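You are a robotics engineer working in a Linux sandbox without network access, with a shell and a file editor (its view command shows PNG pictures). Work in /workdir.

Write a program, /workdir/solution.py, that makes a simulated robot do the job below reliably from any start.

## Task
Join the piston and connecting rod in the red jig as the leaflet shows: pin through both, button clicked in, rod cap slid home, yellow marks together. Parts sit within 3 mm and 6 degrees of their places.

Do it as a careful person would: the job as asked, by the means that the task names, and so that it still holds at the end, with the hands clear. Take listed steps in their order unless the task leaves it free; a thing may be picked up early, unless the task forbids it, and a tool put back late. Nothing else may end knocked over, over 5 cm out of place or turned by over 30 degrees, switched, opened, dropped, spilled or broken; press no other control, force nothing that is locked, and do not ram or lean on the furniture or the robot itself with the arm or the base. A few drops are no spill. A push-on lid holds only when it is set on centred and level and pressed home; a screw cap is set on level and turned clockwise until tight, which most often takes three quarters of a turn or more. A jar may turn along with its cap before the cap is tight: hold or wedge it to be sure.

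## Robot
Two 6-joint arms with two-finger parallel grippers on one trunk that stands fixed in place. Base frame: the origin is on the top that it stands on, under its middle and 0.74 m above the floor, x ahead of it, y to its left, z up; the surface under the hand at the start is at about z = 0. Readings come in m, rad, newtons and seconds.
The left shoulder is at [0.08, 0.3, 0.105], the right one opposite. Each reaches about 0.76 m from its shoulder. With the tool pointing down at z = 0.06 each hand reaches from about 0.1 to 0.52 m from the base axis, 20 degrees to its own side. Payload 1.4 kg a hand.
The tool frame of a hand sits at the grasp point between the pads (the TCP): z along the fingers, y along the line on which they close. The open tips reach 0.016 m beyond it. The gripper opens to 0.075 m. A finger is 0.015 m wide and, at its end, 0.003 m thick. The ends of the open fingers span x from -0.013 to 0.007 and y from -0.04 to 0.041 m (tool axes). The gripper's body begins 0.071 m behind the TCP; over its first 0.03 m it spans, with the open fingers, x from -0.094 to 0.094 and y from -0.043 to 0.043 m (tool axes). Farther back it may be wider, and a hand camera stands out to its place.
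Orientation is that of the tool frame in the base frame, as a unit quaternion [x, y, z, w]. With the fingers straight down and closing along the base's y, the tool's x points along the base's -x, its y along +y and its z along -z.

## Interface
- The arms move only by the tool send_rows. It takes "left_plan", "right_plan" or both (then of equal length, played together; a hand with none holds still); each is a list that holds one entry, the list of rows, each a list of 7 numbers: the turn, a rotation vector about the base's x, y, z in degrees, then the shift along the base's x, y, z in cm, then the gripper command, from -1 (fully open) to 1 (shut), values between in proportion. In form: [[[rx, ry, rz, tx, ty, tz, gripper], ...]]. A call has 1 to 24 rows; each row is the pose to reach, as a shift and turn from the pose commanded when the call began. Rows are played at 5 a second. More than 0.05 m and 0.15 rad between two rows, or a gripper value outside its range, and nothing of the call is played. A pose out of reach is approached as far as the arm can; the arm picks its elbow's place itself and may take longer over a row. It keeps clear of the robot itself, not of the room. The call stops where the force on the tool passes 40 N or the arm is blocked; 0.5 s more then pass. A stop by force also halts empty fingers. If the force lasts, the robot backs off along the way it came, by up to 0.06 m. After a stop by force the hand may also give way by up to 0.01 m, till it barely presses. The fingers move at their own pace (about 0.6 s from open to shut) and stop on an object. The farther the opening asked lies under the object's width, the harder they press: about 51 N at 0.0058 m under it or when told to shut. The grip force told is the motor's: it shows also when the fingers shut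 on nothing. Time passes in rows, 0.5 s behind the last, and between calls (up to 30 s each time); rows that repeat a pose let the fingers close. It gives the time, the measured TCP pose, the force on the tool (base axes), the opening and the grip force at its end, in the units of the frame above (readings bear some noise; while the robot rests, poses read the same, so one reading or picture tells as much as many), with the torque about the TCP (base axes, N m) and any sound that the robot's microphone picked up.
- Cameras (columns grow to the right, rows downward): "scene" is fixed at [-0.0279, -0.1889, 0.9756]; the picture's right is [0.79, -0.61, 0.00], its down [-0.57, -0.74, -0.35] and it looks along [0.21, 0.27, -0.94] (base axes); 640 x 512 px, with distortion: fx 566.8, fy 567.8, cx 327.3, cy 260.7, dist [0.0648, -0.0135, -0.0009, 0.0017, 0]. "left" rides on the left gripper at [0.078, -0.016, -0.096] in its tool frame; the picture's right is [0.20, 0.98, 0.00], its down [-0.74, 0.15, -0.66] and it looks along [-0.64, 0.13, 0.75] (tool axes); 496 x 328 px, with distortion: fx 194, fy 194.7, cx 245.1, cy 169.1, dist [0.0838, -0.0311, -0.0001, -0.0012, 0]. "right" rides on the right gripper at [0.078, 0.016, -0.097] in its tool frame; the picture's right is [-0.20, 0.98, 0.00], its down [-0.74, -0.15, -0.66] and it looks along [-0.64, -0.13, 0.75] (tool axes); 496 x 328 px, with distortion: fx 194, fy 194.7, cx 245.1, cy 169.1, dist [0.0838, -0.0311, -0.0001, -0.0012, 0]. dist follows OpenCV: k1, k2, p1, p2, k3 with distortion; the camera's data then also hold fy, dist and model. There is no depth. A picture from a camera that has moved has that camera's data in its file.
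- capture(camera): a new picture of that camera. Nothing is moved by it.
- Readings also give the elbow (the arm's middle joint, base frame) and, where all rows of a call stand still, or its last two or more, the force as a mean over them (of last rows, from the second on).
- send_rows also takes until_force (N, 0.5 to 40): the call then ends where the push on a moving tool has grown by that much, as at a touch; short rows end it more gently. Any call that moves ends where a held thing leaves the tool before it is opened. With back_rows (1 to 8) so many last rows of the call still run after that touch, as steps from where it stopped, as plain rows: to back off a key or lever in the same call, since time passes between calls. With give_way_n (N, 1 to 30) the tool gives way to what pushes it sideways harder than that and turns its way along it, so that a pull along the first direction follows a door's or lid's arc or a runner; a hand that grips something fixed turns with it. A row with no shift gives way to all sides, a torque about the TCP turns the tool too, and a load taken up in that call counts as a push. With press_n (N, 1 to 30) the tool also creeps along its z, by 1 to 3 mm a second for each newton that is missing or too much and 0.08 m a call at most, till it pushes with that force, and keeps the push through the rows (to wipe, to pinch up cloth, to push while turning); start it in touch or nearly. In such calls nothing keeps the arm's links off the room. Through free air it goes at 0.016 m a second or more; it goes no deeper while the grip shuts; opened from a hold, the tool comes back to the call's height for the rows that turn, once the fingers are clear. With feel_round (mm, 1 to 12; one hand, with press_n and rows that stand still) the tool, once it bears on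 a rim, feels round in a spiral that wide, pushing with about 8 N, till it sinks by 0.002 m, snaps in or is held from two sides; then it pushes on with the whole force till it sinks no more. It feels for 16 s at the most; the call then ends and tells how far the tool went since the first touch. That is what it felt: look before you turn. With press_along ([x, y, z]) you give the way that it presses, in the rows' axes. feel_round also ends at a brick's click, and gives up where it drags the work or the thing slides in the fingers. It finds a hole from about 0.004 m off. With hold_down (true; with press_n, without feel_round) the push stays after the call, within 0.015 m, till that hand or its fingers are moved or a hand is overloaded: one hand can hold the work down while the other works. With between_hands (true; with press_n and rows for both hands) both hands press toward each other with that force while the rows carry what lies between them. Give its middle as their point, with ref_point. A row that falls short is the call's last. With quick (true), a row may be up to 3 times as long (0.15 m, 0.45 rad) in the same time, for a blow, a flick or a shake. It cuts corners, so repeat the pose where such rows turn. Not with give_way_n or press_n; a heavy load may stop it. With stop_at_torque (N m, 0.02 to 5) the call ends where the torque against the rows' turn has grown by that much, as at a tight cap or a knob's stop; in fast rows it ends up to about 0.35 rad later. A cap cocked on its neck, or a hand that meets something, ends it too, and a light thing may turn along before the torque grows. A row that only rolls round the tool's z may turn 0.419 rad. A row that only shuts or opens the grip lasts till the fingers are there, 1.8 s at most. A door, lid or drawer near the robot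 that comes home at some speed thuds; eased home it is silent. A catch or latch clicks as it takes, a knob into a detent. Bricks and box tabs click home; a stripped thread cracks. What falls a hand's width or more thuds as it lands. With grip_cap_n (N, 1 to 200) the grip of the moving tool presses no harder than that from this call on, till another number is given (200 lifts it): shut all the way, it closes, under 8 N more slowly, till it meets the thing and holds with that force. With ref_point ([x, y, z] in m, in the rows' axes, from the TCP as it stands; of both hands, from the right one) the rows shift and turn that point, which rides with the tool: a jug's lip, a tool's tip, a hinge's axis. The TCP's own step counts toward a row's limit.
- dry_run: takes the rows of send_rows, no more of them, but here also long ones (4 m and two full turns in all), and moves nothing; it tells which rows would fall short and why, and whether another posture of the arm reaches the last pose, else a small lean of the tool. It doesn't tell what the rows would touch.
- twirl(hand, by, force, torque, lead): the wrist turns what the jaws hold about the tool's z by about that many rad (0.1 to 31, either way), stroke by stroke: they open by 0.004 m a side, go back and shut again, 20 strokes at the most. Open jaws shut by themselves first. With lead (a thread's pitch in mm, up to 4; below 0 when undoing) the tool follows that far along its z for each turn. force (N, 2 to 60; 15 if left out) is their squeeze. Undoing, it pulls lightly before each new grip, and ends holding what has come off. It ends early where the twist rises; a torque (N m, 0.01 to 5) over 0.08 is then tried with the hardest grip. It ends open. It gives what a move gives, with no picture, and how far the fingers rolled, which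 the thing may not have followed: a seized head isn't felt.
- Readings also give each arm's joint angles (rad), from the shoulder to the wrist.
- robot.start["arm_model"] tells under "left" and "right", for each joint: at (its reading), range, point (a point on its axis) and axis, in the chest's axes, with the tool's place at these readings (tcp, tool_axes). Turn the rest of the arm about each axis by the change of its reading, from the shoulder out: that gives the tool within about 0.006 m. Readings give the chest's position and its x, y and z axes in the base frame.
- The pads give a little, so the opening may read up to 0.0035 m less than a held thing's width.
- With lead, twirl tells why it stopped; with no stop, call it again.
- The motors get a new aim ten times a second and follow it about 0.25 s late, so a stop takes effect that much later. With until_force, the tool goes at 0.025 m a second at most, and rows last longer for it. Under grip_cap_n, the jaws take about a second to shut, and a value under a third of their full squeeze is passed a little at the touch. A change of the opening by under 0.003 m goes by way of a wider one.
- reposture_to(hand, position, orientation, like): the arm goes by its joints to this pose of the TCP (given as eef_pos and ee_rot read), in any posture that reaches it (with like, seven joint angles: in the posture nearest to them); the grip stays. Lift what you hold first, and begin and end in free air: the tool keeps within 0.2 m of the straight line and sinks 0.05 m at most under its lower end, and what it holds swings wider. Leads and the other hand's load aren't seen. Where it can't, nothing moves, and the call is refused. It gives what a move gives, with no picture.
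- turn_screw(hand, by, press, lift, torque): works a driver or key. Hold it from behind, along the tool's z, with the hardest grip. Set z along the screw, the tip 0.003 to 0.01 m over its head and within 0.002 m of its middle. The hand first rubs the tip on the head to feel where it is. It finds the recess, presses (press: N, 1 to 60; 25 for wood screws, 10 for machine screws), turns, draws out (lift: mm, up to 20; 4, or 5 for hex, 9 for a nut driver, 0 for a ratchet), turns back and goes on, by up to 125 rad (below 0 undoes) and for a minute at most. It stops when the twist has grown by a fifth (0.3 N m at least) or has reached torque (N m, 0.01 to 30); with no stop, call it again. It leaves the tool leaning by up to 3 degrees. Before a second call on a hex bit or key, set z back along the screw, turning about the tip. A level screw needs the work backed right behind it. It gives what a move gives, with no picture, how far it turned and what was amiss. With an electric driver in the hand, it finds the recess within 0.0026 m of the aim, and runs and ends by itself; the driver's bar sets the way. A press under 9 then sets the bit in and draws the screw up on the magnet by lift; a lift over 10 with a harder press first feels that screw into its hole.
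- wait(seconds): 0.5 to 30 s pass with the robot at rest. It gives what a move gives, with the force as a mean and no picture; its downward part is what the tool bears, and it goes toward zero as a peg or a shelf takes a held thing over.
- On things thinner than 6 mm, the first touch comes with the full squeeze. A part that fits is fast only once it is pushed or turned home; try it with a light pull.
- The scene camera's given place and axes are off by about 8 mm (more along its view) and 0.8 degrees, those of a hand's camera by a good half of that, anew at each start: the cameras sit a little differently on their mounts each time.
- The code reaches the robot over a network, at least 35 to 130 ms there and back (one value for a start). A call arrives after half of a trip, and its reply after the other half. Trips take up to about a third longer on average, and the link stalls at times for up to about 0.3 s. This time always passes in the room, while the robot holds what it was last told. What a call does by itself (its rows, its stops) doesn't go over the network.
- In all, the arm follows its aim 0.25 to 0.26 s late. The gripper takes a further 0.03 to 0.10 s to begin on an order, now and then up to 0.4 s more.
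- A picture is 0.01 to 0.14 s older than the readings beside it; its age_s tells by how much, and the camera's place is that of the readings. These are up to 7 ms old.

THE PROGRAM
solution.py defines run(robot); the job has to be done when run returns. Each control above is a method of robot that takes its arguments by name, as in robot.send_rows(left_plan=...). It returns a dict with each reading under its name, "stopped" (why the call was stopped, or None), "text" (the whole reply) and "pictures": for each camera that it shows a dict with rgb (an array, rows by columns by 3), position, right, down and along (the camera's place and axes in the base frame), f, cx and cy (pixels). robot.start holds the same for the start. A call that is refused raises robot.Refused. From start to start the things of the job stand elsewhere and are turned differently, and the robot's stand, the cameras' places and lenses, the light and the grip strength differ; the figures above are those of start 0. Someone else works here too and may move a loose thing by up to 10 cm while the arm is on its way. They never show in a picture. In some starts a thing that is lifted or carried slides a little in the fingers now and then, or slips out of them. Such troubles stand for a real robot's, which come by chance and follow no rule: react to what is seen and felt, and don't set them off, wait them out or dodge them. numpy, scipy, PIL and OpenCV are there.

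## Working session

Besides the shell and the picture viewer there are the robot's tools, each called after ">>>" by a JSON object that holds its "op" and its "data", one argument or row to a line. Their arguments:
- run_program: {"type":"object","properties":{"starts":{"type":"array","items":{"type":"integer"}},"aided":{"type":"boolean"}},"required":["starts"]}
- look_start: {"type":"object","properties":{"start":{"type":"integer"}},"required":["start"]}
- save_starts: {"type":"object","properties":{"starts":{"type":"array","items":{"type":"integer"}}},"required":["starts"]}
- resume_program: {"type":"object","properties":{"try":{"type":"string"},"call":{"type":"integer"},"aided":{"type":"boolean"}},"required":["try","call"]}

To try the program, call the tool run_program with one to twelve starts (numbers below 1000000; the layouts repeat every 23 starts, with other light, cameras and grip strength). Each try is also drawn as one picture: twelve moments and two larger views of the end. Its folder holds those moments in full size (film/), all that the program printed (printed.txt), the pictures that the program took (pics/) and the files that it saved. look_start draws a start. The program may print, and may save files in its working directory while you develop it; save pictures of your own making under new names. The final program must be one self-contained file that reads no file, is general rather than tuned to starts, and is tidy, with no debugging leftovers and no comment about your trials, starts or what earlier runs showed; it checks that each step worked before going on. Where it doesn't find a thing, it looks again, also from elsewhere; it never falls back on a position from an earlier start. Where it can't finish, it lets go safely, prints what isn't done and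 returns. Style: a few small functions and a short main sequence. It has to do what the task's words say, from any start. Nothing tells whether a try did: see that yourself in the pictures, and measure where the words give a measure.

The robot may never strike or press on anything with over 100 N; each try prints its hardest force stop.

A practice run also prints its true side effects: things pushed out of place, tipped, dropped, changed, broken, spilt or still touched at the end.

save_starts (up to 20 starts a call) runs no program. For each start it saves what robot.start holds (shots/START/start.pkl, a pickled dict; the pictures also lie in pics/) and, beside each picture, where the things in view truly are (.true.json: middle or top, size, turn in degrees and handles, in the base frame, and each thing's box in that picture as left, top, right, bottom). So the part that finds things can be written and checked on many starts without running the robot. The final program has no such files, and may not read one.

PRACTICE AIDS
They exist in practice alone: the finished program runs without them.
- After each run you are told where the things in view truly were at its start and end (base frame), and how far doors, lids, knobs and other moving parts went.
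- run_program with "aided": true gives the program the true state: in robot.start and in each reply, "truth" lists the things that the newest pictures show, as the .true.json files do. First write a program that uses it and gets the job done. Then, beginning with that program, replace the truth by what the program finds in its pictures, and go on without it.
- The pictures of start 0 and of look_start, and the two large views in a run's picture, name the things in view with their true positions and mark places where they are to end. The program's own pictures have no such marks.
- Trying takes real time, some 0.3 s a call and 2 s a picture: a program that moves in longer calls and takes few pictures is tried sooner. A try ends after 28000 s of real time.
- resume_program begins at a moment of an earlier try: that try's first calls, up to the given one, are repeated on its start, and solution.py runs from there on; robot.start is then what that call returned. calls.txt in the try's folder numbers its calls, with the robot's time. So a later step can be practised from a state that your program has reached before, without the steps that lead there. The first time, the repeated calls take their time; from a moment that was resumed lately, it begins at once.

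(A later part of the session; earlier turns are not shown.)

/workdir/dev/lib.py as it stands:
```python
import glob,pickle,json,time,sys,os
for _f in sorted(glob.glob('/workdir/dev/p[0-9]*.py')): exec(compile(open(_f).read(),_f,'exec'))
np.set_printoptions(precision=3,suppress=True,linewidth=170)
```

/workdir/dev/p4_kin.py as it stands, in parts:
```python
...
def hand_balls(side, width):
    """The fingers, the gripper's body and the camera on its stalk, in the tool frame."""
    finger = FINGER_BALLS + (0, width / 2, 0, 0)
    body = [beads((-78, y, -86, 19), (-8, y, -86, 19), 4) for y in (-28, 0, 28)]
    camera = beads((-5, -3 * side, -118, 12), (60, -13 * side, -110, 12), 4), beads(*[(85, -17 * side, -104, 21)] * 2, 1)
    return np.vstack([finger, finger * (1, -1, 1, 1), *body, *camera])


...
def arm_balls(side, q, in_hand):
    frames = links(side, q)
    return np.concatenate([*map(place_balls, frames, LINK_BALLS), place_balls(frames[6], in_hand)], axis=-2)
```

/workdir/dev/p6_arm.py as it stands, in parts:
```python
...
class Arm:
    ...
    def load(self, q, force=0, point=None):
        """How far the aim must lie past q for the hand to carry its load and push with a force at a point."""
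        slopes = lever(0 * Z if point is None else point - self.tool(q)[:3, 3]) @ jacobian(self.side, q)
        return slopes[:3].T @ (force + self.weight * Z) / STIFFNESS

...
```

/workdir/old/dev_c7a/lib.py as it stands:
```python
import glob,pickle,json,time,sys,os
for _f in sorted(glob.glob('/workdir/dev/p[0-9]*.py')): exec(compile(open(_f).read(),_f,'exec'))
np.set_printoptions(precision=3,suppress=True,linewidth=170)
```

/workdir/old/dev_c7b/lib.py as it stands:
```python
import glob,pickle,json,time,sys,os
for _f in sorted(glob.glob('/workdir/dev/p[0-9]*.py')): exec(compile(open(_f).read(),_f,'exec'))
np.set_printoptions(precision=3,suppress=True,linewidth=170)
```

```bash
cd /workdir/dev; cat p9y_hand.py p9z_job.py; cat rec.py sum.sh seg.sh
```

```text
# ---------------------------------------------------------------- moving parts

def over(arm, T):
    """The pose at which a hand hovers over T, a little lower where it does not reach so high."""
    for hover in (raised(T, share * HOVER) for share in (1, 0.85, 0.7, 0.4)):
        with contextlib.suppress(Setback):
            arm.joints(hover)
            return hover
    return T


def rise(arm):
    arm.glide(over(arm, arm.tool()), 0.05)


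def take(cell, name, hold):
    """Brings the fingers round a part and shuts them."""
    arm, twin = cell.use(hold.arm), inv(cell.where(name)) @ hold.pose
    cell.belief.derive(name, lambda mean: mean[name] @ twin, np.zeros((6, 6)))
    arm.opening = 0.075
    arm.tried.append(arm.readings(hold.pose @ hold.grip))
    cell.travel(arm, arm.joints(over(arm, cell.where(name) @ hold.grip)))
    if not cell.sees(cell.look(arm), name):
        verify(cell, name)
        raise Setback(f"the {name} is not under the hand")
    arm.opening, T = hold.opening, cell.where(name) @ hold.grip
    arm.glide(raised(T, 0.035))
    arm.glide(T, 0.03)
    arm.settle(T, carry(T, PAD), 1.3 * MM)
    arm.grip(0)
    if not -4.5 * MM < arm.width - hold.width < 2 * MM:
        arm.grip(hold.opening)
        raise Setback(f"the fingers missed the {name}")
    tool, pads = arm.model(arm.q), pose(PAD)

    def in_hand(mean):
        slip = gap(pads, inv(tool(mean)) @ mean[name] @ hold.grip @ pads) * (1, 0, 1, 0, 1, 0)
        return moved(pads, slip) @ inv(hold.grip @ pads)
    cell.belief.derive(name, in_hand, swing(PAD, inv(hold.grip), (0.8, 0.4, 0.6), (1, 1.5, 1))
                       + spread(0, (0, 0, 4 * (name == "cap")), inv(hold.grip)))
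    arm.held, arm.hold = name, hold


class Carrier:
    """A hand that brings a part, or else its fingertips, to a goal. Offsets are in mm along the jig's axes."""

    def __init__(self, cell, hold, goal, feature=(0, 0, 0)):
        self.cell, self.arm, self.name, self.hold = cell, hold.arm, hold.arm.held, hold
        self.goal, self.twin, self.feature = goal, inv(goal()) @ hold.pose, np.array(feature) * MM
        self.arm.snapped = False

    def in_hand(self):
        return self.cell.belief.mean[self.name] if self.name else inv(self.hold.grip)

    def target(self, offset):
        return moved(self.goal() @ self.twin, self.cell.where("jig")[:3, :3] @ offset * MM)

    def tool(self, offset):
        return self.target(offset) @ inv(self.in_hand())

    def point(self):
        return carry(self.arm.tool() @ self.in_hand(), self.feature)

    def offset(self):
        return (self.point() - carry(self.target((0, 0, 0)), self.feature)) @ self.cell.where("jig")[:3, :3] / MM

    def look(self):
        """Tells whether the part is seen in the fingers."""
        return self.cell.sees(self.cell.look(self.arm), self.name)

    def arrive(self):
        """Lifts the part and carries it over the goal."""
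        self.arm.weight = WEIGHTS[self.name]
        rise(self.arm)
        seen = self.look()
        self.cell.travel(self.arm, self.arm.joints(over(self.arm, self.tool((0, 0, 0)))))
        return self.look() or seen

    def line_up(self, offset, within=0.8, length=0.03, force=None):
        """Goes to an offset, looks, and corrects."""
        self.go(offset, force)
        self.look()
        self.arm.settle(self.tool(offset), carry(self.target(offset), self.feature), within * MM, length, self.push(force))

    def push(self, force):
        return None if force is None else self.cell.where("jig")[:3, :3] @ force

    def go(self, offset, force=None):
        self.arm.glide(self.tool(offset), 0.025, self.push(force))
        return self.offset()

    def lower(self, above, depth, spots, within=0.8):
        """Pecks at spots round the goal until the part goes down to within a depth of it."""
        for k, (x, y) in enumerate(spots):
            self.line_up((x, y, above), within)
            if self.go((x, y, -3), (0, 0, 0))[2] < depth + 0.3 * k:
                return
        raise Setback(f"the {self.name} does not go down into its place")

    def press(self, force):
        self.arm.press(self.push(force), self.point())
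        return self.offset()

    def let_go(self, flat=None):
        """Opens the fingers and lifts the hand; the part is taken to lie flat at a height if one is given."""
        model = self.cell.model(self.name)
        self.cell.belief.derive(self.name, lambda mean: model(mean) if flat is None else laid(model(mean), flat),
                                spread((1, 1, 0.5), (0.7, 0.7, 1)))
        self.arm.held = None
        self.arm.grip(self.hold.opening)
        rise(self.arm)
        self.arm.opening = 0.075


def set_down(cell, hold):
    """Puts the part in a hand down on the bench, and looks how it came to rest."""
    hand = Carrier(cell, hold, lambda: hold.pose)
    hand.arrive()
    hand.go((0, 0, 6))
    hand.go((0, 0, -3), (0, 0, 0))
    hand.let_go()
    relocate(cell, hand.name)


def fetch(cell, name, goal, feature=(0, 0, 0)):
    """Brings a part over its goal, by way of the bench if no single grasp will do."""
    verify(cell, name)
    for _ in range(5):
        start, end, direct = plan(cell, name, goal())
        take(cell, name, start)
        if direct:
            hand = Carrier(cell, end, goal, feature)
            if not hand.arrive():
                raise Setback(f"the {name} does not sit in the fingers as it should")
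            return hand
        set_down(cell, end)
    raise Setback(f"the {name} cannot be brought into a good grasp")


def take_to_slide(cell, name, goal):
    """Grasps a part where it lies on the jig in a way that also suits the end of its slide."""
    holds = Holds(cell, name, np.array([cell.where(name), goal()]), SLIDING_GRASPS[name])
    holds.check((0, 1))
    costs = holds.costs.sum(axis=0)
    if not np.isfinite(costs.min()):
        raise Setback(f"no way to slide the {name}")
    take(cell, name, holds.hold(0, costs.argmin()))
    hand = Carrier(cell, holds.hold(1, costs.argmin()), goal)
    hand.look()
    return hand


def fingertips_on(cell, name, top, opening):
    """Sets the fingertips on a part that stands in the bore, so many mm above its middle."""
    def goal():
        return pose(cell.where(name)[:3, 3] + top * MM * Z)

    holds = Holds(cell, name, twins("button", goal()), [*grasps((0, 0, 5), Y, 0, range(-30, 31, 10))])
    holds.check(range(len(holds.poses)))
    if not np.isfinite(holds.costs.min()):
        raise Setback(f"no way to press on the {name}")
    hand = Carrier(cell, holds.hold(*np.unravel_index(holds.costs.argmin(), holds.costs.shape)), goal)
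    arm = cell.use(hand.arm)
    arm.tried.append(arm.readings(hand.tool((0, 0, 0))))
    cell.travel(arm, arm.joints(over(arm, hand.tool((0, 0, 0)))))
    hand.look()
    arm.opening = opening
    hand.line_up((0, 0, 9), 1.2)
    hand.go((0, 0, -3), (0, 0, 0))
    return hand


def free_hands(cell):
    """After a setback: lets go of what lies on something, puts back what is in the air, and lifts the hands."""
    for arm in cell.arms:
        name, hold = arm.held, arm.hold
        if name:
            arm.send([arm.aim] * 3)
        if name and arm.width < 0.4 * hold.width:
            print(f"To report: the {name} slipped from the fingers and was dropped.")
            cell.belief.derive(name, cell.model(name), spread(10, 10))
            arm.held, arm.weight = None, 0.0
            rise(arm)
            relocate(cell, name)
        elif name and arm.weight:
            set_down(cell, hold)
        elif name:
            Carrier(cell, hold, lambda: hold.pose).let_go()
        elif cell.room(arm, arm.q, floor=cell.floor()) < 0.015:
            rise(arm)
        arm.opening = 0.075


# ---------------------------------------------------------------- the job

# In mm: the height of the parts' middle plane on the jig, the seated piston's place along the jig,
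# the rod from its eye to its split face, and the seated button above the middle of the bore.
LEVEL, SEAT, ROD_LENGTH, BUTTON_SEAT = 51.0, -26.9, 139.1, 29.4
PECKS = ((0, 0), (0, 0), (1.5, 0), (-1.5, 0), (0, 1.5), (0, -1.5))


def on_jig(cell, x):
    return cell.where("jig") @ pose((x * MM, 0, LEVEL * MM))


def bore(cell, z=0):
    return pose(cell.where("piston")[:3, 3] + z * MM * Z, cell.where("jig")[:3, :3])


def along_rod(cell, x):
    return laid(cell.where("rod") @ pose((x * MM, 0, 0)), cell.where("rod")[2, 3])


def lies_at(cell, name, goal, shift, turn):
    """Whether a part is known to lie within so many mm and degrees of a goal, along and about its axes."""
    if name not in cell.known:
        return False
    T = inv(goal) @ cell.where(name)
    tilt = min(angle(twin[:3, 2], Z) for twin in twins(name, T)) if name in ("pin", "button") else rotvec(T[:3, :3]) / DEG
    return np.all(np.abs(T[:3, 3]) < np.array(shift) * MM) and np.all(np.abs(tilt) < turn)


def piston_seated(cell):
    return lies_at(cell, "piston", on_jig(cell, SEAT), (3, 2, 2.5), (2, 2, 4))


def rod_laid(cell):
    return lies_at(cell, "rod", on_jig(cell, 0), (45, 8, 2.5), (4, 2, 5))


def rod_home(cell):
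    return rod_laid(cell) and lies_at(cell, "rod", bore(cell), (2, 1.3, 2.5), 4)


def pin_entered(cell):
    return "piston" in cell.known and lies_at(cell, "pin", bore(cell), (4, 4, 46), 10)


def pin_home(cell):
    return pin_entered(cell) and lies_at(cell, "pin", bore(cell), 4, 10)


def button_entered(cell):
    return pin_home(cell) and lies_at(cell, "button", bore(cell, BUTTON_SEAT + 1), (2.2, 2.2, 3.5), 14)


def cap_laid(cell):
    return rod_laid(cell) and lies_at(cell, "cap", along_rod(cell, ROD_LENGTH + 28), (35, 6, 2.5), (3.2, 7, 10))


def cap_home(cell):
    return rod_laid(cell) and lies_at(cell, "cap", along_rod(cell, ROD_LENGTH - 0.6), (1.6, 2, 2.5), (6, 6, 1.7))


def seat_piston(cell):
    hand = fetch(cell, "piston", lambda: on_jig(cell, SEAT))
    hand.line_up((0, 0, 32), 1.2)
    hand.lower(13, 1.8, ((0, 0), (-1, 0), (0, 1.2), (0, -1.2), (1.2, 0), (-2.2, 0)))
    hand.go((-4, 0, -2), (-1, 0, -2))
    hand.look()
    hand.let_go(LEVEL * MM)
    verify(cell, "piston")
    cell.inspect("piston", 35)


def lay(cell, name, goal, feature):
    hand = fetch(cell, name, goal, feature)
    hand.lower(12, 2.2, ((0, 0), (0, 2), (0, -2), (0, 0)), 1)
    hand.let_go(LEVEL * MM)
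    verify(cell, name)


def lay_rod(cell):
    lay(cell, "rod", lambda: on_jig(cell, 20), (130, 0, 0))


def slide_rod(cell):
    hand, drag = take_to_slide(cell, "rod", lambda: bore(cell)), np.array([-2.5, 0, 0])
    if hand.offset()[0] > 25:
        hand.line_up((33, 0, 0), 1, 0.06, drag)
    for _ in range(3):
        hand.line_up((12, 0, 0), 0.8, 0.06, drag * np.sign(hand.offset()[0] - 12))
        hand.go((-5, 0, 0), drag)
        hand.look()
        if np.all(np.abs(hand.offset()[:2]) < (2, 0.9)):
            break
    if hand.offset()[0] > 15:
        hand.go((45, 0, 0), -drag)
    hand.let_go(LEVEL * MM)
    verify(cell, "rod")
    verify(cell, "piston")


def look_for_pin(cell):
    """Sees whether the pin stands out of the bore, or else shows its bright end in it."""
    cell.forget("pin")
    for slant in (20, 0, 0):
        view = cell.look_at(bore(cell, 28)[:3, 3], 0.17, slant=slant)
        if not view or not cell.sees(view, "piston"):
            continue
        fit = max((locate(view, KINDS["pin"].shape, bore(cell, z), spread((1, 1, 4), 2)) for z in range(10, 46, 7)), key=merit_of)
        if fit.score > 0.55 and cell.adopt(view, "pin", fit.T, spread(1.5, 2)):
            return
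        end, boss = (view.project(carry(bore(cell, z), level(arc(radius), 0) * MM))[None] for radius, z in ((6.7, 23), (13.5, 28)))
        if np.median(sample(view.colour, end)[..., 2]) > 0.55 * np.median(sample(view.colour, boss)[..., 2]):
            cell.belief.derive("pin", lambda mean: mean["piston"], spread(0.1, 0.1))
            cell.known.append("pin")
            return


def insert_pin(cell):
    hand = fetch(cell, "pin", lambda: bore(cell, 30), (0, 0, -24))
    hand.lower(28, 15, PECKS)
    if hand.offset()[2] > 2:
        hand.press((0, 0, -6))
    hand.let_go()
    look_for_pin(cell)


def push_pin(cell):
    hand = fingertips_on(cell, "pin", 24, 9 * MM)
    hand.go((0, 0, (bore(cell, -2)[2, 3] - cell.where("pin")[2, 3]) / MM), (0, 0, 0))
    hand.press((0, 0, -12))
    rise(hand.arm)
    hand.arm.opening = 0.075
    look_for_pin(cell)


def click(hand, forces):
    """Presses ever harder until the button is heard to snap in."""
    for force in forces:
        if not hand.arm.snapped:
            hand.press((0, 0, -force))
    hand.cell.clicked = hand.arm.snapped


def insert_button(cell):
    hand = fetch(cell, "button", lambda: bore(cell, BUTTON_SEAT + 0.6), (0, 0, -7.5))
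    hand.lower(10, 3.5, PECKS)
    click(hand, [7])
    hand.let_go()
    verify(cell, "button")


def push_button(cell):
    hand = fingertips_on(cell, "button", 7.3, 0)
    click(hand, (8, 16, 28))
    rise(hand.arm)
    hand.arm.opening = 0.075
    verify(cell, "button")


def lay_cap(cell):
    lay(cell, "cap", lambda: along_rod(cell, ROD_LENGTH + 48), (0, 0, 0))


def slide_cap(cell):
    hand = take_to_slide(cell, "cap", lambda: along_rod(cell, ROD_LENGTH))
    if hand.offset()[0] > 27:
        hand.line_up((37, 0, 3), 0.7, force=(0, 0, 1))
        hand.go((35, 0, -1), (0, 0, -0.5))
        for side in (0, 1, -1, 1, -1):
            if hand.go((23, 4 * side, -1), (-1.5, 1.5 * side, -1))[0] < 28:
                break
    if hand.offset()[0] < 28:
        hand.go((-3, 0, 0), (-2, 0, 0))
        hand.press((-8, 0, -1))
        hand.press((-14, 0, -1))
        hand.look()
    else:
        hand.go((42, 0, 0), (1, 0, 0))
    hand.let_go(LEVEL * MM)
    verify(cell, "cap")


def next_step(cell):
    """The step that the parts call for as they lie now, or None when the job is done."""
    if not (pin_home(cell) or cell.clicked):
        rod_inside = "piston" in cell.known and lies_at(cell, "rod", bore(cell), (30, 20, 5), 10)
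        if not (piston_seated(cell) or rod_inside):
            return seat_piston
        if not (rod_laid(cell) or rod_inside):
            return lay_rod
        if not rod_home(cell):
            return slide_rod
        return push_pin if pin_entered(cell) else insert_pin
    if not cell.clicked:
        return push_button if button_entered(cell) else insert_button
    if not cap_home(cell):
        return slide_cap if cap_laid(cell) else lay_cap
    return None


def attempt(cell, step):
    """Does a step; after a setback, frees the hands for the next."""
    for action in (step, free_hands, free_hands, free_hands):
        try:
            return action(cell)
        except (Setback, cell.robot.Refused) as trouble:
            print(f"Setback: {trouble}.")


def find_parts(cell):
    overlook(cell)
    for name in ("rod", "piston", "cap", "button", "pin"):
        with contextlib.suppress(Setback):
            find(cell, name)


def assemble(cell):
    tries = collections.Counter()
    while (step := next_step(cell)) and tries[step] < 7:
        tries[step] += 1
        attempt(cell, step)
        if next_step(cell) is not step:
            for arm in cell.arms:
                arm.tried = []


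def retire(cell):
    for arm in cell.arms:
        cell.use(arm)


def run(robot):
    cell = Cell(robot)
    attempt(cell, survey)
    if "jig" in cell.known:
        attempt(cell, find_parts)
        assemble(cell)
        attempt(cell, retire)
    for text, done in (("piston in the cradle", piston_seated), ("pin through piston and rod", pin_home),
                       ("button clicked in", lambda cell: cell.clicked), ("cap slid home", cap_home)):
        print(f"{text}: {'done' if 'jig' in cell.known and done(cell) else 'NOT done'}")
"development aids: logs of calls, views and moves"
from lib import *
import lib, traceback, resource
class Recorder:
    def __init__(s,robot): s.robot=robot; s.start=robot.start; s.Refused=robot.Refused; s.log=[('start',{},robot.start)]
    def __getattr__(s,k):
        def call(**kw):
            if len(s.log)>LIMIT: raise RuntimeError('call limit')
            t=time.time(); r=getattr(s.robot,k)(**kw); r['wall']=time.time()-t; s.log.append((k,kw,r)); return r
        return call
LOOKS=[]; MOVES=[]; LIMIT=520
_look=Cell.look
def look(cell,arm=None):
    t=time.process_time(); v=_look(cell,arm); r=cell.robot.log[-1][2]; cam=arm.name if arm else 'scene'
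    LOOKS.append(dict(call=len(cell.robot.log)-1,cam=cam,pic=r['pictures'][cam],T=v.T.copy(),open=v.open.copy(),bench=(v.rgb/np.maximum(v.colour,1e-6))[v.colour.min(2)>.1][0],
        things={n:cell.where(n) for n in cell.known},truth=r.get('truth'),fits={n:(f.score,f.shown,f.surprise,f.T) for n,f in v.fits.items()},
        arms={a.name:dict(q=a.q.copy(),aim=a.aim.copy(),heading=a.heading.copy(),width=a.width,tool=a.tool(),held=a.held) for a in cell.arms},mean={k:m.copy() for k,m in cell.belief.mean.items()}))
    note(f"look {len(LOOKS)-1} {cam} c{len(cell.robot.log)-1} "+' '.join(f'{n[:4]}={f.score:.2f}/{f.shown:.1f}/{f.surprise:.0f}' for n,f in v.fits.items()))
    return v
Cell.look=look
_follow=Arm.follow
def follow(a,path,*k,**kw):
    q0=a.q.copy(); b,fr=a.bias.copy(),a.friction.copy(); r=_follow(a,path,*k,**kw)
    MOVES.append(dict(arm=a.name,q0=q0,goal=np.array(path[-1]),prev=np.array(path[max(-4,-len(path))]),q=a.q.copy(),aim=a.aim.copy(),heading=a.heading.copy(),n=len(path),bias=b,friction=fr,weight=a.weight,args=(k,kw),call=len(a.robot.log)-1))
    return r
Arm.follow=follow
def note(*a):
    with open('notes.txt','a') as f: print(*a,file=f)
lib.note=note
def guarded(job):
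    def run(robot):
        robot=Recorder(robot); t0=time.time(); c0=time.process_time()
        try: job(robot)
        except Exception as e: note(traceback.format_exc()); print('EXC',repr(e)[:200])
        note(f'wall {time.time()-t0:.0f} cpu {time.process_time()-c0:.0f} robot',{k:(sum(c[0]==k for c in robot.log),round(sum(c[2].get('wall',0) for c in robot.log if c[0]==k))) for k in {c[0] for c in robot.log}},'MB',resource.getrusage(0).ru_maxrss//1024)
        pickle.dump(dict(looks=LOOKS,moves=MOVES,start=robot.start,calls=[(k,kw,{a:b for a,b in r.items() if a!='pictures'}) for k,kw,r in robot.log]),open('rec.pkl','wb'))
        LOOKS.clear(); MOVES.clear()
    return run
def things(cell):
    for k,kw,r in cell.robot.log[::-1]:
        if r.get('truth'): t=r['truth']; return t['things'] if isinstance(t,dict) else t
    return []
def state(cell,tag,*more):
    J=cell.where('jig'); o=f'{tag} c{len(cell.robot.log)-1}: '
    for n in PARTS:
        if n in cell.known:
            g=gap(FLAT,inv(J)@cell.where(n))
            if abs(g[1])<.06 and -.08<g[0]<.22: o+=f'{n} {(g[:3]*1000).round(1)} {(g[3:]/DEG).round(1)} '
    note(o,*more)
def checkpoint(cell,tag):
    r=cell.robot; n=len(r.log)-1+getattr(cell,'offset',0)
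    d=dict(belief=cell.belief,known=cell.known,seen=cell.seen,bench=cell.bench,arms=[{k:(None if k=='hold' else v) for k,v in a.__dict__.items() if k not in('robot','belief')} for a in cell.arms],call=n,more={k:v for k,v in cell.__dict__.items() if k in('clicked',)})
    pickle.dump(d,open(f'cp_{n}.pkl','wb')); return n
def restore(robot,path):
    d=pickle.load(open(path,'rb')); cell=Cell.__new__(Cell); cell.robot,cell.belief,cell.known,cell.seen,cell.bench,cell.views,cell.offset=robot,d['belief'],d['known'],d['seen'],d['bench'],[],d['call']; cell.__dict__.update(d['more'])
    cell.arms=[Arm.__new__(Arm) for _ in d['arms']]
    for a,x in zip(cell.arms,d['arms']): a.__dict__.update(x); a.robot,a.belief=robot,cell.belief
    return cell
def now(cell): return len(cell.robot.log)-1
def logged(cls,name):
    f=getattr(cls,name)
    def g(h,*a,**k):
        r=f(h,*a,**k); last=next(c[2] for c in h.cell.robot.log[::-1] if c[0]!='capture')
        o=h.offset() if name!='let_go' else np.zeros(3); e=gap(FLAT,inv(h.cell.where('jig'))@pose(turn=(h.arm.tool()@h.in_hand()@inv(h.target((0,0,0))))[:3,:3])@h.cell.where('jig'))[3:]/DEG*(name!='let_go')
        note(f"  {name}{str(a).replace(' ','').replace('np.float64','')[:44]} c{now(h.cell)} at {o.round(1)} {e.round(1)} F{np.array(last[h.arm.name+'_contact_force'])} w{h.arm.width*1000:.1f}",'SNAP'*h.arm.snapped); return r
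    setattr(cls,name,g)
for n in('go','line_up','press','let_go','arrive'): logged(Carrier,n)
def wrap(name,before=None,after=None):
    f=getattr(lib,name)
    def g(*a,**k):
        if before: before(*a,**k)
        r=f(*a,**k)
        if after: after(r,*a,**k)
        return r
    g.__name__=name; setattr(lib,name,g)
TN={'piston':'piston','rod':'connecting rod','pin':'gudgeon pin','button':'pin button','cap':'rod cap'}
def true_of(cell,n): return next((t for t in things(cell) if t['name']==TN[n]),None)
def versus(cell,n,T=None):
    t=true_of(cell,n); T=cell.where(n) if T is None else T; m=carry(T,KINDS[n].shape.middle)
    return f"{n} {m.round(3)} tilt {angle(T[:3,2],Z):.0f}"+(f" | true off {((m-t['centre'])*1000).round()} tilt {t['tilt']}" if t else '')
wrap('take',lambda cell,name,hold:note(f'take {name} {hold.arm.name} lean {angle((hold.pose@hold.grip)[:3,2],-Z):.0f} open {hold.opening*1000:.0f} c{now(cell)}',versus(cell,name)),
     lambda r,cell,name,hold:note(f'  width {hold.arm.width*1000:.1f} in hand',(gap(inv(hold.grip),cell.belief.mean[name])*1000).round(1)))
wrap('confirm',None,lambda r,cell,name,T:note(f'confirm {r} c{now(cell)}',versus(cell,name,None if r else T)))
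wrap('relocate',lambda cell,name:note(f'relocate {name} c{now(cell)}'))
wrap('set_down',lambda cell,hold:note(f'set_down lean {angle((hold.pose@hold.grip)[:3,2],-Z):.0f} at {hold.pose[:3,3].round(3)} tilt {angle(hold.pose[:3,2],Z):.0f}'))
def judged(cell):
    t={n:true_of(cell,n) for n in PARTS}
    return ' '.join(f"{n[:3]}{((np.array(x['centre'])-t['piston']['centre'])@cell.where('jig')[:3,:3]*1000).round()}t{x['tilt']}" for n,x in t.items() if x and t['piston'] and n!='piston' and x['centre'][2]>.04)
wrap('attempt',lambda cell,step:note(f'STEP {step.__name__} call {checkpoint(cell,step.__name__)}'),lambda r,cell,step:'jig' in cell.known and state(cell,'after',judged(cell)))
def _print(*a):
    note('PRINT',*a)
    if 'done' not in a[0] or 'NOT' in a[0]: print(*a)
lib.print=_print
#!/bin/bash
for d in /workdir/runs/$1_start*; do echo -n "$(basename $d) $(tail -1 $d/notes.txt | cut -d' ' -f1-4) MB$(tail -1 $d/notes.txt | awk '{print $NF}'): "; grep -E "^STEP|^PRINT" $d/notes.txt | grep -v ": done" | sed 's/STEP //; s/ call /@/; s/PRINT Setback: /!/; s/the \(left\|right\) arm was held up: //' | cut -c1-40 | tr '\n' ';'; echo; done
#!/bin/bash
# seg.sh run from to : notes between two STEP call numbers
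awk -v a=$2 -v b=$3 '/^STEP/{n=$NF} n>=a && n<b' /workdir/runs/$1/notes.txt | sed -E 's/ (crad|sock|leaf|fing)=[^ ]*//g; s/  +/ /g; s/\[ /[/g; s/ \]/]/g; s/^look [0-9]+ /look /' | cut -c1-${4:-170}
```

```bash
cd /workdir/dev; ./sum.sh 021; cat t33.py; ./r t33.py 2>&1 | tail -40
```

```text
021_start10 wall 2374 cpu 363 MB513: survey@0;find_parts@20;seat_piston@48;lay_rod@101;slide_rod@146;insert_pin@180;!stopped in row 1 (left hand): the held ;PRINT To report: the pin slipped from th;insert_pin@198;insert_button@247;lay_cap@294;slide_cap@317;retire@341;
021_start18 wall 2530 cpu 346 MB553: survey@0;find_parts@18;seat_piston@46;!stopped in row 10 (left hand): the held;PRINT To report: the piston slipped from;seat_piston@72;!out of reach.;seat_piston@124;lay_rod@162;slide_rod@186;insert_pin@215;insert_button@243;!out of reach.;insert_button@249;!out of reach.;insert_button@255;!out of reach.;insert_button@261;!out of reach.;insert_button@268;!out of reach.;insert_button@274;push_button@322;lay_cap@335;slide_cap@357;retire@381;
021_start39 wall 1821 cpu 254 MB525: survey@0;find_parts@17;seat_piston@45;seat_piston@76;lay_rod@104;slide_rod@131;insert_pin@157;insert_button@180;push_button@223;lay_cap@232;slide_cap@262;retire@286;
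021_start40 wall 1925 cpu 293 MB558: survey@0;find_parts@19;seat_piston@46;lay_rod@96;slide_rod@119;insert_pin@145;push_pin@166;push_pin@181;insert_button@194;push_button@217;lay_cap@228;slide_cap@254;retire@282;
021_start42 wall 1952 cpu 246 MB523: survey@0;find_parts@20;seat_piston@61;lay_rod@94;slide_rod@118;insert_pin@160;insert_button@189;lay_cap@212;slide_cap@265;retire@292;
021_start45 wall 2227 cpu 289 MB535: survey@0;find_parts@18;seat_piston@50;seat_piston@83;lay_rod@115;slide_rod@139;insert_pin@165;!stopped in row 8 (right hand): the held;PRINT To report: the pin slipped from th;insert_pin@186;push_pin@243;insert_button@256;push_button@282;lay_cap@295;!stopped in row 9 (right hand): the held;PRINT To report: the cap slipped from th;lay_cap@318;slide_cap@341;retire@366;
"self collision margins of commanded rows"
from lib import *
import re
rows=[]
for f in sorted(glob.glob('/workdir/runs/0[12][0-9]_start*/rec.pkl')):
    if int(f.split('/')[-2][:3])<18: continue
    R=pickle.load(open(f,'rb')); q={n:np.array(R['start'][n+'_joint angles'])[JOINTS] for n in('left','right')}; C={n:reading(R['start'],n) for n in q}
    sync={m['call']:m for m in R['moves']}
    for i,(k,kw,r) in enumerate(R['calls']):
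        if k=='reposture_to': C[kw['hand']]=pose(kw['position'],Rotation.from_quat(kw['orientation']).as_matrix())
        if k!='send_rows': continue
        arm=[a for a in ('left','right') if a+'_plan' in kw][0]; sd=1 if arm=='left' else -1; oth='right' if sd==1 else 'left'
        P=np.array([moved(C[arm],np.r_[np.array(x[3:6])/100,np.array(x[:3])*DEG]) for x in kw[arm+'_plan'][0]]); Q=joints_for(sd,P)
        C[arm]=links(sd,sync[i]['aim'])[6] if i in sync else P[-1]; q[arm]=np.array(r[arm+'_joint angles'])[JOINTS]
        why=''.join(v for a,v in r.items() if 'out of reach' in a); n=int(re.findall(r'row (\d+)',why)[0]) if why else 99; why='body' if 'body' in why else 'other' if 'other arm' in why else why[:40]
        B=arm_balls(sd,Q,hand_balls(sd,r[arm+'_gripper_width'])); O=arm_balls(-sd,q[oth],hand_balls(-sd,r[oth+'_gripper_width']))
        m=FIXTURES.distance(B[:,4:,:3].reshape(-1,3)).reshape(len(Q),-1)-B[:,4:,3]; m[B[:,4:,2]<.05]=1
        own=apart(B[:,20:],B[:,:8]); other=apart(B[:,4:],O)
        for j in range(min(n,len(Q))):
            if np.isfinite(Q[j]).all(): rows.append((f.split('/')[-2],i,why*(j==n-1),m[j].min()*1000,m[j].argmin()+4,B[j,m[j].argmin()+4,:3].round(2),own[j]*1000,other[j]*1000,Q[j],j))
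pickle.dump(rows,open('/tmp/sc.pkl','wb'))
fmt=lambda r:f"{r[0]} {r[1]}.{r[9]} {r[2]:5} mast {r[3]:.0f} #{r[4]} {r[5]} | own {r[6]:.0f} | other {r[7]:.0f} q {r[8].round(2)}"
for r in rows:
    if r[2]: print(fmt(r))
ok=[r for r in rows if not r[2]]
for k in(3,6,7):
    print(); seen=set()
    for r in sorted(ok,key=lambda r:r[k]):
        if (r[0],r[1]//15) in seen: continue
        seen.add((r[0],r[1]//15)); print(fmt(r))
        if len(seen)>6: break
020_start4 166.3 other mast 94 #32 [ 0.17 -0.17  0.1 ] | own 157 | other 13 q [ 1.39  0.75  0.8   1.35  1.38 -0.42]
020_start4 179.1 other mast 67 #115 [ 0.09 -0.07  0.19] | own 175 | other 12 q [1.4  0.73 0.84 1.25 1.67 0.21]
020_start4 185.8 other mast 46 #74 [ 0.15 -0.2   0.05] | own 218 | other 17 q [1.4  0.78 0.98 1.   1.71 0.29]
020_start4 196.0 other mast 68 #115 [ 0.08 -0.09  0.18] | own 191 | other 7 q [1.4  0.76 0.83 1.21 1.67 0.32]
020_start4 198.1 other mast 68 #115 [ 0.08 -0.09  0.18] | own 194 | other 4 q [1.39 0.76 0.84 1.21 1.66 0.37]
020_start4 200.0 other mast 67 #115 [ 0.08 -0.09  0.18] | own 191 | other 7 q [1.4  0.75 0.84 1.21 1.66 0.32]
020_start4 202.0 other mast 73 #115 [ 0.09 -0.08  0.18] | own 187 | other 4 q [1.39 0.76 0.85 1.2  1.69 0.27]
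020_start4 209.12 other mast 70 #32 [ 0.17 -0.18  0.08] | own 177 | other 12 q [ 1.4   0.72  0.95  1.14  1.45 -0.16]
020_start9 203.2 body  mast -1 #26 [ 0.01 -0.04  0.17] | own 87 | other 266 q [ 1.71 -0.3   2.19  1.01  1.64  0.57]
020_start9 211.1 body  mast -21 #103 [-0.01 -0.04  0.18] | own 43 | other 259 q [ 1.78 -0.27  2.22  0.95  1.5  -0.39]
021_start18 109.0 body  mast 46 #25 [ 0.01 -0.2   0.06] | own 43 | other 283 q [ 2.48 -0.06  2.54  1.23  2.42 -0.96]
021_start18 247.0 body  mast 51 #37 [ 0.15 -0.3   0.06] | own -3 | other 288 q [ 1.06 -0.34  2.54  1.28  2.01 -1.  ]
021_start18 253.20 body  mast 50 #68 [ 0.15 -0.27  0.06] | own 3 | other 353 q [-0.79 -0.28  2.49  1.29  1.15  0.88]
021_start18 259.12 body  mast 57 #40 [ 0.16 -0.27  0.07] | own -1 | other 318 q [-0.52 -0.67  2.52  1.27  0.86 -1.5 ]
021_start18 266.3 body  mast 56 #83 [ 0.15 -0.31  0.07] | own 4 | other 307 q [-0.94 -0.47  2.56  1.2   1.08  0.94]
021_start18 272.22 body  mast 48 #74 [ 0.15 -0.31  0.06] | own -8 | other 343 q [ 0.71 -0.51  2.49  1.37  2.24  1.8 ]

019_start7 257.20       mast -24 #64 [-0.02 -0.04  0.19] | own 212 | other 116 q [ 1.63  0.28  1.53  1.12  1.28 -1.16]
020_start9 211.0       mast -19 #103 [-0.01 -0.04  0.19] | own 44 | other 262 q [ 1.78 -0.29  2.21  0.96  1.5  -0.39]
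020_start9 208.6       mast -17 #103 [-0.01 -0.04  0.2 ] | own 49 | other 257 q [ 1.77 -0.27  2.14  1.04  1.51 -0.39]
020_start1 193.0       mast -7 #29 [ 0.02 -0.02  0.15] | own 113 | other 132 q [ 1.61 -0.42  2.4   0.44  1.92  0.46]
020_start8 351.0       mast -5 #115 [-0.    0.06  0.17] | own 99 | other 249 q [ 2.42 -0.23  2.58  0.59  2.08 -1.82]
020_start8 70.1       mast -4 #25 [-0.01 -0.04  0.21] | own 69 | other 146 q [ 1.72 -0.25  1.95  1.4   1.57  0.4 ]
020_start9 332.16       mast -2 #67 [-0.04 -0.07  0.16] | own 81 | other 322 q [ 2.17 -0.39  2.28  1.11  1.59 -1.5 ]

020_start15 196.4       mast 63 #70 [0.13 0.16 0.07] | own -3 | other 343 q [ 1.04 -0.49  2.33  1.09  1.56 -0.04]
021_start40 175.6       mast 98 #98 [0.2  0.24 0.11] | own -1 | other 435 q [ 0.31 -0.39  2.35  1.01  1.53 -0.08]
018_start6 161.7       mast 41 #72 [0.14 0.21 0.05] | own -0 | other 385 q [ 0.71 -0.3   2.35  1.15  1.54 -0.42]
018_start11 235.7       mast 61 #29 [ 0.17 -0.18  0.07] | own 5 | other 384 q [ 0.7  -0.14  2.41  0.85  1.58 -0.25]
020_start8 367.7       mast 48 #32 [0.11 0.37 0.06] | own 7 | other 319 q [-1.04 -0.59  2.42  1.26  1.76  1.37]
021_start18 272.21       mast 61 #82 [ 0.16 -0.29  0.07] | own 8 | other 344 q [ 0.7  -0.53  2.47  1.33  2.28  1.82]
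021_start18 259.11       mast 65 #40 [ 0.17 -0.27  0.07] | own 8 | other 320 q [-0.51 -0.67  2.5   1.24  0.87 -1.42]

020_start4 177.6       mast 74 #115 [ 0.08 -0.1   0.17] | own 197 | other 5 q [1.41 0.81 0.77 1.19 1.7  0.28]
020_start4 204.2       mast 72 #115 [ 0.08 -0.1   0.18] | own 185 | other 6 q [1.41 0.85 0.67 1.29 1.69 0.29]
020_start4 183.3       mast 78 #115 [ 0.08 -0.1   0.18] | own 202 | other 7 q [1.4  0.77 0.79 1.16 1.71 0.3 ]
020_start4 211.0       mast 70 #32 [ 0.16 -0.16  0.08] | own 170 | other 15 q [ 1.38  0.68  1.01  1.15  1.44 -0.06]
020_start4 161.21       mast 105 #70 [ 0.2  -0.18  0.11] | own 187 | other 18 q [ 1.22  0.7   0.88  1.12  1.59 -0.07]
020_start8 264.3       mast 46 #115 [ 0.08 -0.04  0.17] | own 193 | other 21 q [ 1.54  0.52  1.25  0.95  1.49 -0.24]
019_start5 32.8       mast 116 #4 [0.08 0.23 0.16] | own 241 | other 25 q [1.22 0.7  0.91 1.25 1.01 1.16]
```

```bash
cd /workdir/dev; cat > t39.py <<'E'
from lib import *
rows=pickle.load(open('/tmp/sc.pkl','rb'))
def own(r):
    sd=1 if r[5][1]>0 else -1
    B=arm_balls(sd,r[8],hand_balls(sd,0.045)); d=np.linalg.norm(B[20:,None,:3]-B[None,:8,:3],axis=2)-B[20:,None,3]-B[None,:8,3]
    i,j=np.unravel_index(d.argmin(),d.shape); b=B[20+i]
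    return f"{r[0]} {r[1]}.{r[9]} {r[2]:5} own {d.min()*1000:.0f} ball {i+20} vs {j} at {((b[:3]-(0.06,0.3*sd,0))*1000*(1,sd,1)).round()} r{b[3]*1000:.0f} q {r[8].round(2)}"
for r in rows:
    if r[2]=='body': print(own(r))
print(); seen=set()
for r in sorted([r for r in rows if not r[2]],key=lambda r:r[6]):
    if (r[0],r[1]//15) in seen: continue
    seen.add((r[0],r[1]//15)); print(own(r))
    if len(seen)>16: break
print([len(b) for b in LINK_BALLS],len(FINGER_BALLS),len(hand_balls(1,.04)))
E
./r t39.py; ./seg.sh 021_start18 243 322 150 | grep -v "^look" | head -50
```

```text
019_start2 238.5 body  own 122 ball 115 vs 2 at [ 109. -168.  105.] r21 q [ 1.4   0.02  2.22  0.75  1.44 -0.89]
020_start1 191.5 body  own 98 ball 115 vs 2 at [ -57. -166.   93.] r21 q [ 1.63 -0.39  2.46  0.45  1.94  0.48]
020_start15 196.5 body  own -6 ball 115 vs 3 at [ 13. -49. 170.] r21 q [ 1.04 -0.48  2.33  1.1   1.56 -0.04]
020_start15 205.6 body  own -3 ball 115 vs 3 at [ 50. -30. 160.] r21 q [ 1.01 -0.46  2.36  1.08  1.45 -0.4 ]
020_start9 203.2 body  own 87 ball 115 vs 3 at [ -97. -118.  176.] r21 q [ 1.71 -0.3   2.19  1.01  1.64  0.57]
020_start9 211.1 body  own 43 ball 115 vs 3 at [   5. -114.  159.] r21 q [ 1.78 -0.27  2.22  0.95  1.5  -0.39]
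021_start18 109.0 body  own 43 ball 108 vs 2 at [ -60. -103.   99.] r19 q [ 2.48 -0.06  2.54  1.23  2.42 -0.96]
021_start18 247.0 body  own 12 ball 27 vs 2 at [ 64. -51. 101.] r12 q [ 1.06 -0.34  2.54  1.28  2.01 -1.  ]
021_start18 253.20 body  own 17 ball 66 vs 2 at [ 83.  28. 113.] r13 q [-0.79 -0.28  2.49  1.29  1.15  0.88]
021_start18 259.12 body  own 11 ball 29 vs 2 at [ 80.   1. 118.] r14 q [-0.52 -0.67  2.52  1.27  0.86 -1.5 ]
021_start18 266.3 body  own 19 ball 66 vs 2 at [ 83.  31. 110.] r13 q [-0.94 -0.47  2.56  1.2   1.08  0.94]
021_start18 272.22 body  own 6 ball 67 vs 2 at [ 72. -27. 112.] r14 q [ 0.71 -0.51  2.49  1.37  2.24  1.8 ]

020_start15 196.4       own -3 ball 115 vs 3 at [ 15. -51. 171.] r21 q [ 1.04 -0.49  2.33  1.09  1.56 -0.04]
021_start40 175.6       own -1 ball 115 vs 3 at [ 59. -28. 155.] r21 q [ 0.31 -0.39  2.35  1.01  1.53 -0.08]
018_start6 161.7       own -0 ball 115 vs 3 at [ 64.  -9. 167.] r21 q [ 0.71 -0.3   2.35  1.15  1.54 -0.42]
018_start11 235.7       own 5 ball 115 vs 2 at [ 73. -40. 116.] r21 q [ 0.7  -0.14  2.41  0.85  1.58 -0.25]
020_start8 367.7       own 22 ball 29 vs 2 at [ 58.  68. 129.] r14 q [-1.04 -0.59  2.42  1.26  1.76  1.37]
021_start18 272.21       own 23 ball 67 vs 2 at [ 87. -34. 115.] r14 q [ 0.7  -0.53  2.47  1.33  2.28  1.82]
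021_start18 259.11       own 19 ball 29 vs 2 at [ 88.   1. 123.] r14 q [-0.51 -0.67  2.5   1.24  0.87 -1.42]
021_start18 76.19       own 22 ball 67 vs 3 at [ 74. -56. 137.] r14 q [ 1.06 -0.07  2.35  1.42  1.98 -0.61]
018_start11 240.0       own 9 ball 115 vs 2 at [ 74. -43. 123.] r21 q [ 0.7  -0.16  2.38  0.88  1.56 -0.25]
019_start21 161.3       own 10 ball 115 vs 2 at [ 83. -27. 104.] r21 q [ 0.8  -0.42  2.52  0.79  1.36 -0.57]
019_start21 165.1       own 11 ball 115 vs 2 at [ 84. -29. 108.] r21 q [ 0.8  -0.45  2.5   0.8   1.36 -0.56]
021_start18 246.23       own 28 ball 28 vs 2 at [ 85. -46. 117.] r13 q [ 1.05 -0.37  2.5   1.24  2.07 -0.99]
019_start4 102.7       own 14 ball 115 vs 3 at [ 42. -73. 147.] r21 q [ 1.11 -0.3   2.32  0.94  1.57 -0.17]
019_start4 60.7       own 14 ball 115 vs 3 at [ 47. -71. 147.] r21 q [ 1.12 -0.3   2.32  0.95  1.57 -0.21]
019_start4 126.8       own 14 ball 115 vs 3 at [ 41. -75. 148.] r21 q [ 1.13 -0.29  2.32  0.95  1.61 -0.15]
019_start4 75.0       own 15 ball 115 vs 3 at [ 44. -72. 154.] r21 q [ 1.12 -0.31  2.3   0.97  1.59 -0.19]
020_start8 57.23       own 16 ball 115 vs 5 at [-47. -17. 223.] r21 q [ 1.59 -0.53  2.23  1.43  1.58  0.24]
[3, 7, 6, 4, 3] 38 93
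STEP insert_button call 243
take button right lean 30 open 41 c245 button [0.191 -0.286 0.007] tilt 180 | true off [4. 2. -1.] tilt 180
PRINT Setback: the right arm was held up: out of reach.
after c249: piston [-27.6 0.6 51.3] [-0.1 -0. -0.1] rod [-27.5 0.3 51.2] [0.1 -0.1 -0.3] pin [-27.6 0.6 51.3] [-0.1 -0. -0.1] rod[83. -1. -1.]t0 pin[4
STEP insert_button call 249
take button right lean 30 open 41 c251 button [0.191 -0.286 0.007] tilt 180 | true off [4. 2. -1.] tilt 180
PRINT Setback: the right arm was held up: out of reach.
after c255: piston [-27.6 0.6 51.3] [-0.1 -0. -0.1] rod [-27.5 0.3 51.2] [0.1 -0.1 -0.3] pin [-27.6 0.6 51.3] [-0.1 -0. -0.1] rod[83. -1. -1.]t0 pin[4
STEP insert_button call 255
take button right lean 40 open 41 c257 button [0.191 -0.286 0.007] tilt 180 | true off [4. 2. -1.] tilt 180
PRINT Setback: the right arm was held up: out of reach.
after c261: piston [-27.6 0.6 51.3] [-0.1 -0. -0.1] rod [-27.5 0.3 51.2] [0.1 -0.1 -0.3] pin [-27.6 0.6 51.3] [-0.1 -0. -0.1] rod[83. -1. -1.]t0 pin[4
STEP insert_button call 261
take button right lean 30 open 41 c263 button [0.191 -0.286 0.007] tilt 180 | true off [4. 2. -1.] tilt 180
PRINT Setback: the right arm was held up: out of reach.
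after c268: piston [-27.6 0.6 51.3] [-0.1 -0. -0.1] rod [-27.4 0.3 51.1] [0.2 0. -0.3] pin [-27.6 0.6 51.3] [-0.1 -0. -0.1] rod[83. -1. -1.]t0 pin[4. 
STEP insert_button call 268
take button right lean 40 open 41 c271 button [0.191 -0.286 0.007] tilt 180 | true off [4. 2. -1.] tilt 180
PRINT Setback: the right arm was held up: out of reach.
after c274: piston [-27.6 0.6 51.3] [-0.1 -0. -0.1] rod [-27.4 0.3 51.1] [0.2 0. -0.3] pin [-27.6 0.6 51.3] [-0.1 -0. -0.1] rod[83. -1. -1.]t0 pin[4. 
STEP insert_button call 274
take button right lean 30 open 35 c276 button [0.191 -0.286 0.007] tilt 180 | true off [4. 2. -1.] tilt 180
 width 21.4 in hand [-1. 0. 0.1 0. -3.6 0.]
set_down lean 45 at [0.146 0.069 0.013] tilt 105
 arrive() c290 at [-2. 1.9 56.2] [0.4 0.9 -0.3] F[1.8 -1.4 3.5] w21.4 
 go((0,0,6),) c291 at [-2. 0.4 10.7] [-0.1 1. 0.2] F[-0.3 0.4 2.5] w21.4 
 go((0,0,-3),(0,0,0)) c292 at [-1.8 0.3 -0.4] [-0.2 0.9 0.2] F[0.3 0.2 4.] w21.4 
 let_go() c294 at [0. 0. 0.] [-0. -0. 0.] F[-0.8 1. -4.2] w41.3 
relocate button c294
confirm True c300 button [0.131 0.052 0.007] tilt 0 | true off [2. 2. -1.] tilt 0
take button left lean 10 open 41 c300 button [0.131 0.052 0.007] tilt 0 | true off [2. 2. -1.] tilt 0
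 width 21.6 in hand [0.4 0. -1.3 0. 1.6 0.]
 arrive() c312 at [0.9 -2.2 50.8] [-0.4 -0.1 -0.3] F[-4.8 2.1 -3.3] w21.4 
 go((0,0,10),None) c313 at [1.3 -0.2 10.9] [0. -0.2 -0.4] F[-1.7 0. 3.3] w21.4 
 line_up((0,0,10),0.8) c315 at [0.2 -0.2 10.6] [0. 0.2 -0.3] F[-1.8 1.6 -0.1] w21.4 
 go((0,0,-3),(0,0,0)) c316 at [0.8 0.1 2.1] [-0. -0.2 -0.1] F[0.5 -1.1 9.4] w21.4 
 press((0,0,-7),) c318 at [1.2 -0.6 2.6] [0. -0.1 -0.4] F[-0.3 0.5 -0.3] w21.4 
 let_go() c320 at [0. 0. 0.] [-0. 0. -0.] F[-4.4 2.9 -4.5] w41.3 
after c322: piston [-27. 0.6 51.5] [-0. -0.1 -0.] rod [-27.1 0.4 50.8] [0. -0.1 -0.2] pin [-27. 0.6 51.5] [-0. -0.1 -0.] button [-26.9 0.3 84.2] [0. -
```

```bash
cd /workdir/dev; ./seg.sh 021_start39 45 104 200 | head -70
```

```text
STEP seat_piston call 45
look left c48 pist=0.49/1.0/1
take piston left lean 17 open 64 c48 piston [0.339 0.481 0.037] tilt 7 | true off [-6. 2. -2.] tilt 8
look left c51 pist=0.60/1.0/1
 width 43.7 in hand [0.6 0. 1.7 0. 2.2 0.]
look left c56 pist=0.58/0.9/1
look left c59 jig=0.53/0.3/0 rod=0.71/0.3/0 pist=0.55/0.9/0 cap=0.67/1.0/4
 arrive() c59 at [-0.1 -1.1 51.2] [-0.4 0.3 0.4] F[0. 0.9 -0.4] w43.7 
 go((0,0,32),None) c60 at [-0.2 -0.8 31.6] [-0.3 0.2 0.2] F[4.8 -1.4 0.6] w43.7 
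look left c61 jig=0.50/0.3/1 rod=0.66/0.3/1 pist=0.54/0.9/0 cap=0.67/1.0/1
 line_up((0,0,32),1.2) c61 at [0.3 -0.5 32.3] [-0.1 0.1 0.1] F[4.8 -1.4 0.6] w43.7 
 go((0,0,13),None) c62 at [0.8 1.3 13.9] [0.2 -0.1 -0.1] F[-1.9 -1.4 0.4] w43.7 
look left c63 jig=0.52/0.3/0 rod=0.54/0.4/1 pist=0.54/0.9/0 cap=0.67/1.0/1
 line_up((0,0,13),0.8) c66 at [0.1 0.3 11.9] [-0.6 0.2 -0.3] F[-3.9 -1.2 -3.9] w43.7 
 go((0,0,-3),(0,0,0)) c67 at [0.6 -0.5 0.8] [0.1 -0.1 -0.3] F[4.5 -1.6 3.6] w43.7 
 go((-4,0,-2),(-1,0,-2)) c68 at [-1.1 -0.3 0.4] [-0. -0.3 0.2] F[3.7 -4.7 5.] w43.7 
look left c69 jig=0.56/0.3/4 rod=0.48/0.4/2 pist=0.53/0.9/0 cap=0.62/0.9/2
 let_go(0.051000000000000004,) c71 at [0. 0. 0.] [-0. 0. -0.] F[-4.3 3.3 -3.7] w63.8 
look left c73 jig=0.64/0.3/0 rod=0.64/0.7/2 pist=0.53/1.0/1
look left c76 jig=0.54/0.6/1 rod=0.60/1.0/0 pist=0.51/0.9/1 cap=0.34/1.0/3 pin=0.55/1.0/1
after c76: piston [-25.6 0.6 51.] [-0.1 2.2 0.7] 
STEP seat_piston call 76
look left c79 jig=0.63/0.2/0 rod=0.67/0.7/0 pist=0.47/1.0/0
take piston left lean 10 open 64 c79 piston [0.252 0.241 0.051] tilt 0 | true off [-3. 2. -1.] tilt 0
look left c81 jig=0.54/0.3/0 rod=0.66/0.8/0 pist=0.60/1.0/1 cap=0.68/1.0/0
 width 43.7 in hand [-0.3 0. 0.1 0. 1.4 0.]
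look left c86 jig=0.53/0.3/2 rod=0.69/0.3/0 pist=0.54/0.9/1 cap=0.67/1.0/1
look left c88 jig=0.52/0.3/0 rod=0.68/0.3/0 pist=0.53/0.9/0 cap=0.67/1.0/0
 arrive() c88 at [-0.7 0.6 50.7] [0. -0.1 0.4] F[4.7 -2.8 1.1] w43.7 
 go((0,0,32),None) c89 at [-1.1 0.4 31.8] [0.2 -0.1 0.3] F[5. -1. 0.1] w43.7 
look left c90 jig=0.53/0.3/1 rod=0.69/0.3/0 pist=0.53/0.9/0 cap=0.65/1.0/0
 line_up((0,0,32),1.2) c90 at [-0.8 0.2 31.9] [0.2 -0.1 0.3] F[5. -1. 0.1] w43.7 
 go((0,0,13),None) c91 at [0.6 0.6 14.7] [0.2 -0.4 0.3] F[-0.1 1.7 1.1] w43.7 
look left c92 jig=0.56/0.3/0 rod=0.49/0.4/0 pist=0.53/0.9/0 cap=0.68/1.0/0
 line_up((0,0,13),0.8) c93 at [-0.2 0.1 12.8] [-0.4 -0.1 0.2] F[-3.5 0.7 -2.5] w43.7 
 go((0,0,-3),(0,0,0)) c94 at [1.1 -0.6 0.3] [-0.1 0. -0.4] F[0.9 1.9 5.7] w43.7 
 go((-4,0,-2),(-1,0,-2)) c95 at [-0.5 -0.5 0.4] [0. -0.4 0.1] F[4.3 -3.9 4.6] w43.7 
look left c96 jig=0.57/0.3/3 rod=0.64/0.4/1 pist=0.53/0.9/0 cap=0.67/0.9/0
 let_go(0.051000000000000004,) c98 at [0. 0. 0.] [-0. 0. -0.] F[0.4 1. -4.6] w63.8 
look left c101 jig=0.67/0.3/0 rod=0.64/0.7/1 pist=0.53/1.0/1
look left c104 jig=0.52/0.6/1 rod=0.60/1.0/0 pist=0.45/0.9/1 cap=0.45/1.0/3 pin=0.55/1.0/1
after c104: piston [-26. 0.2 51.3] [-0.2 -0.2 -0.3] 
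```

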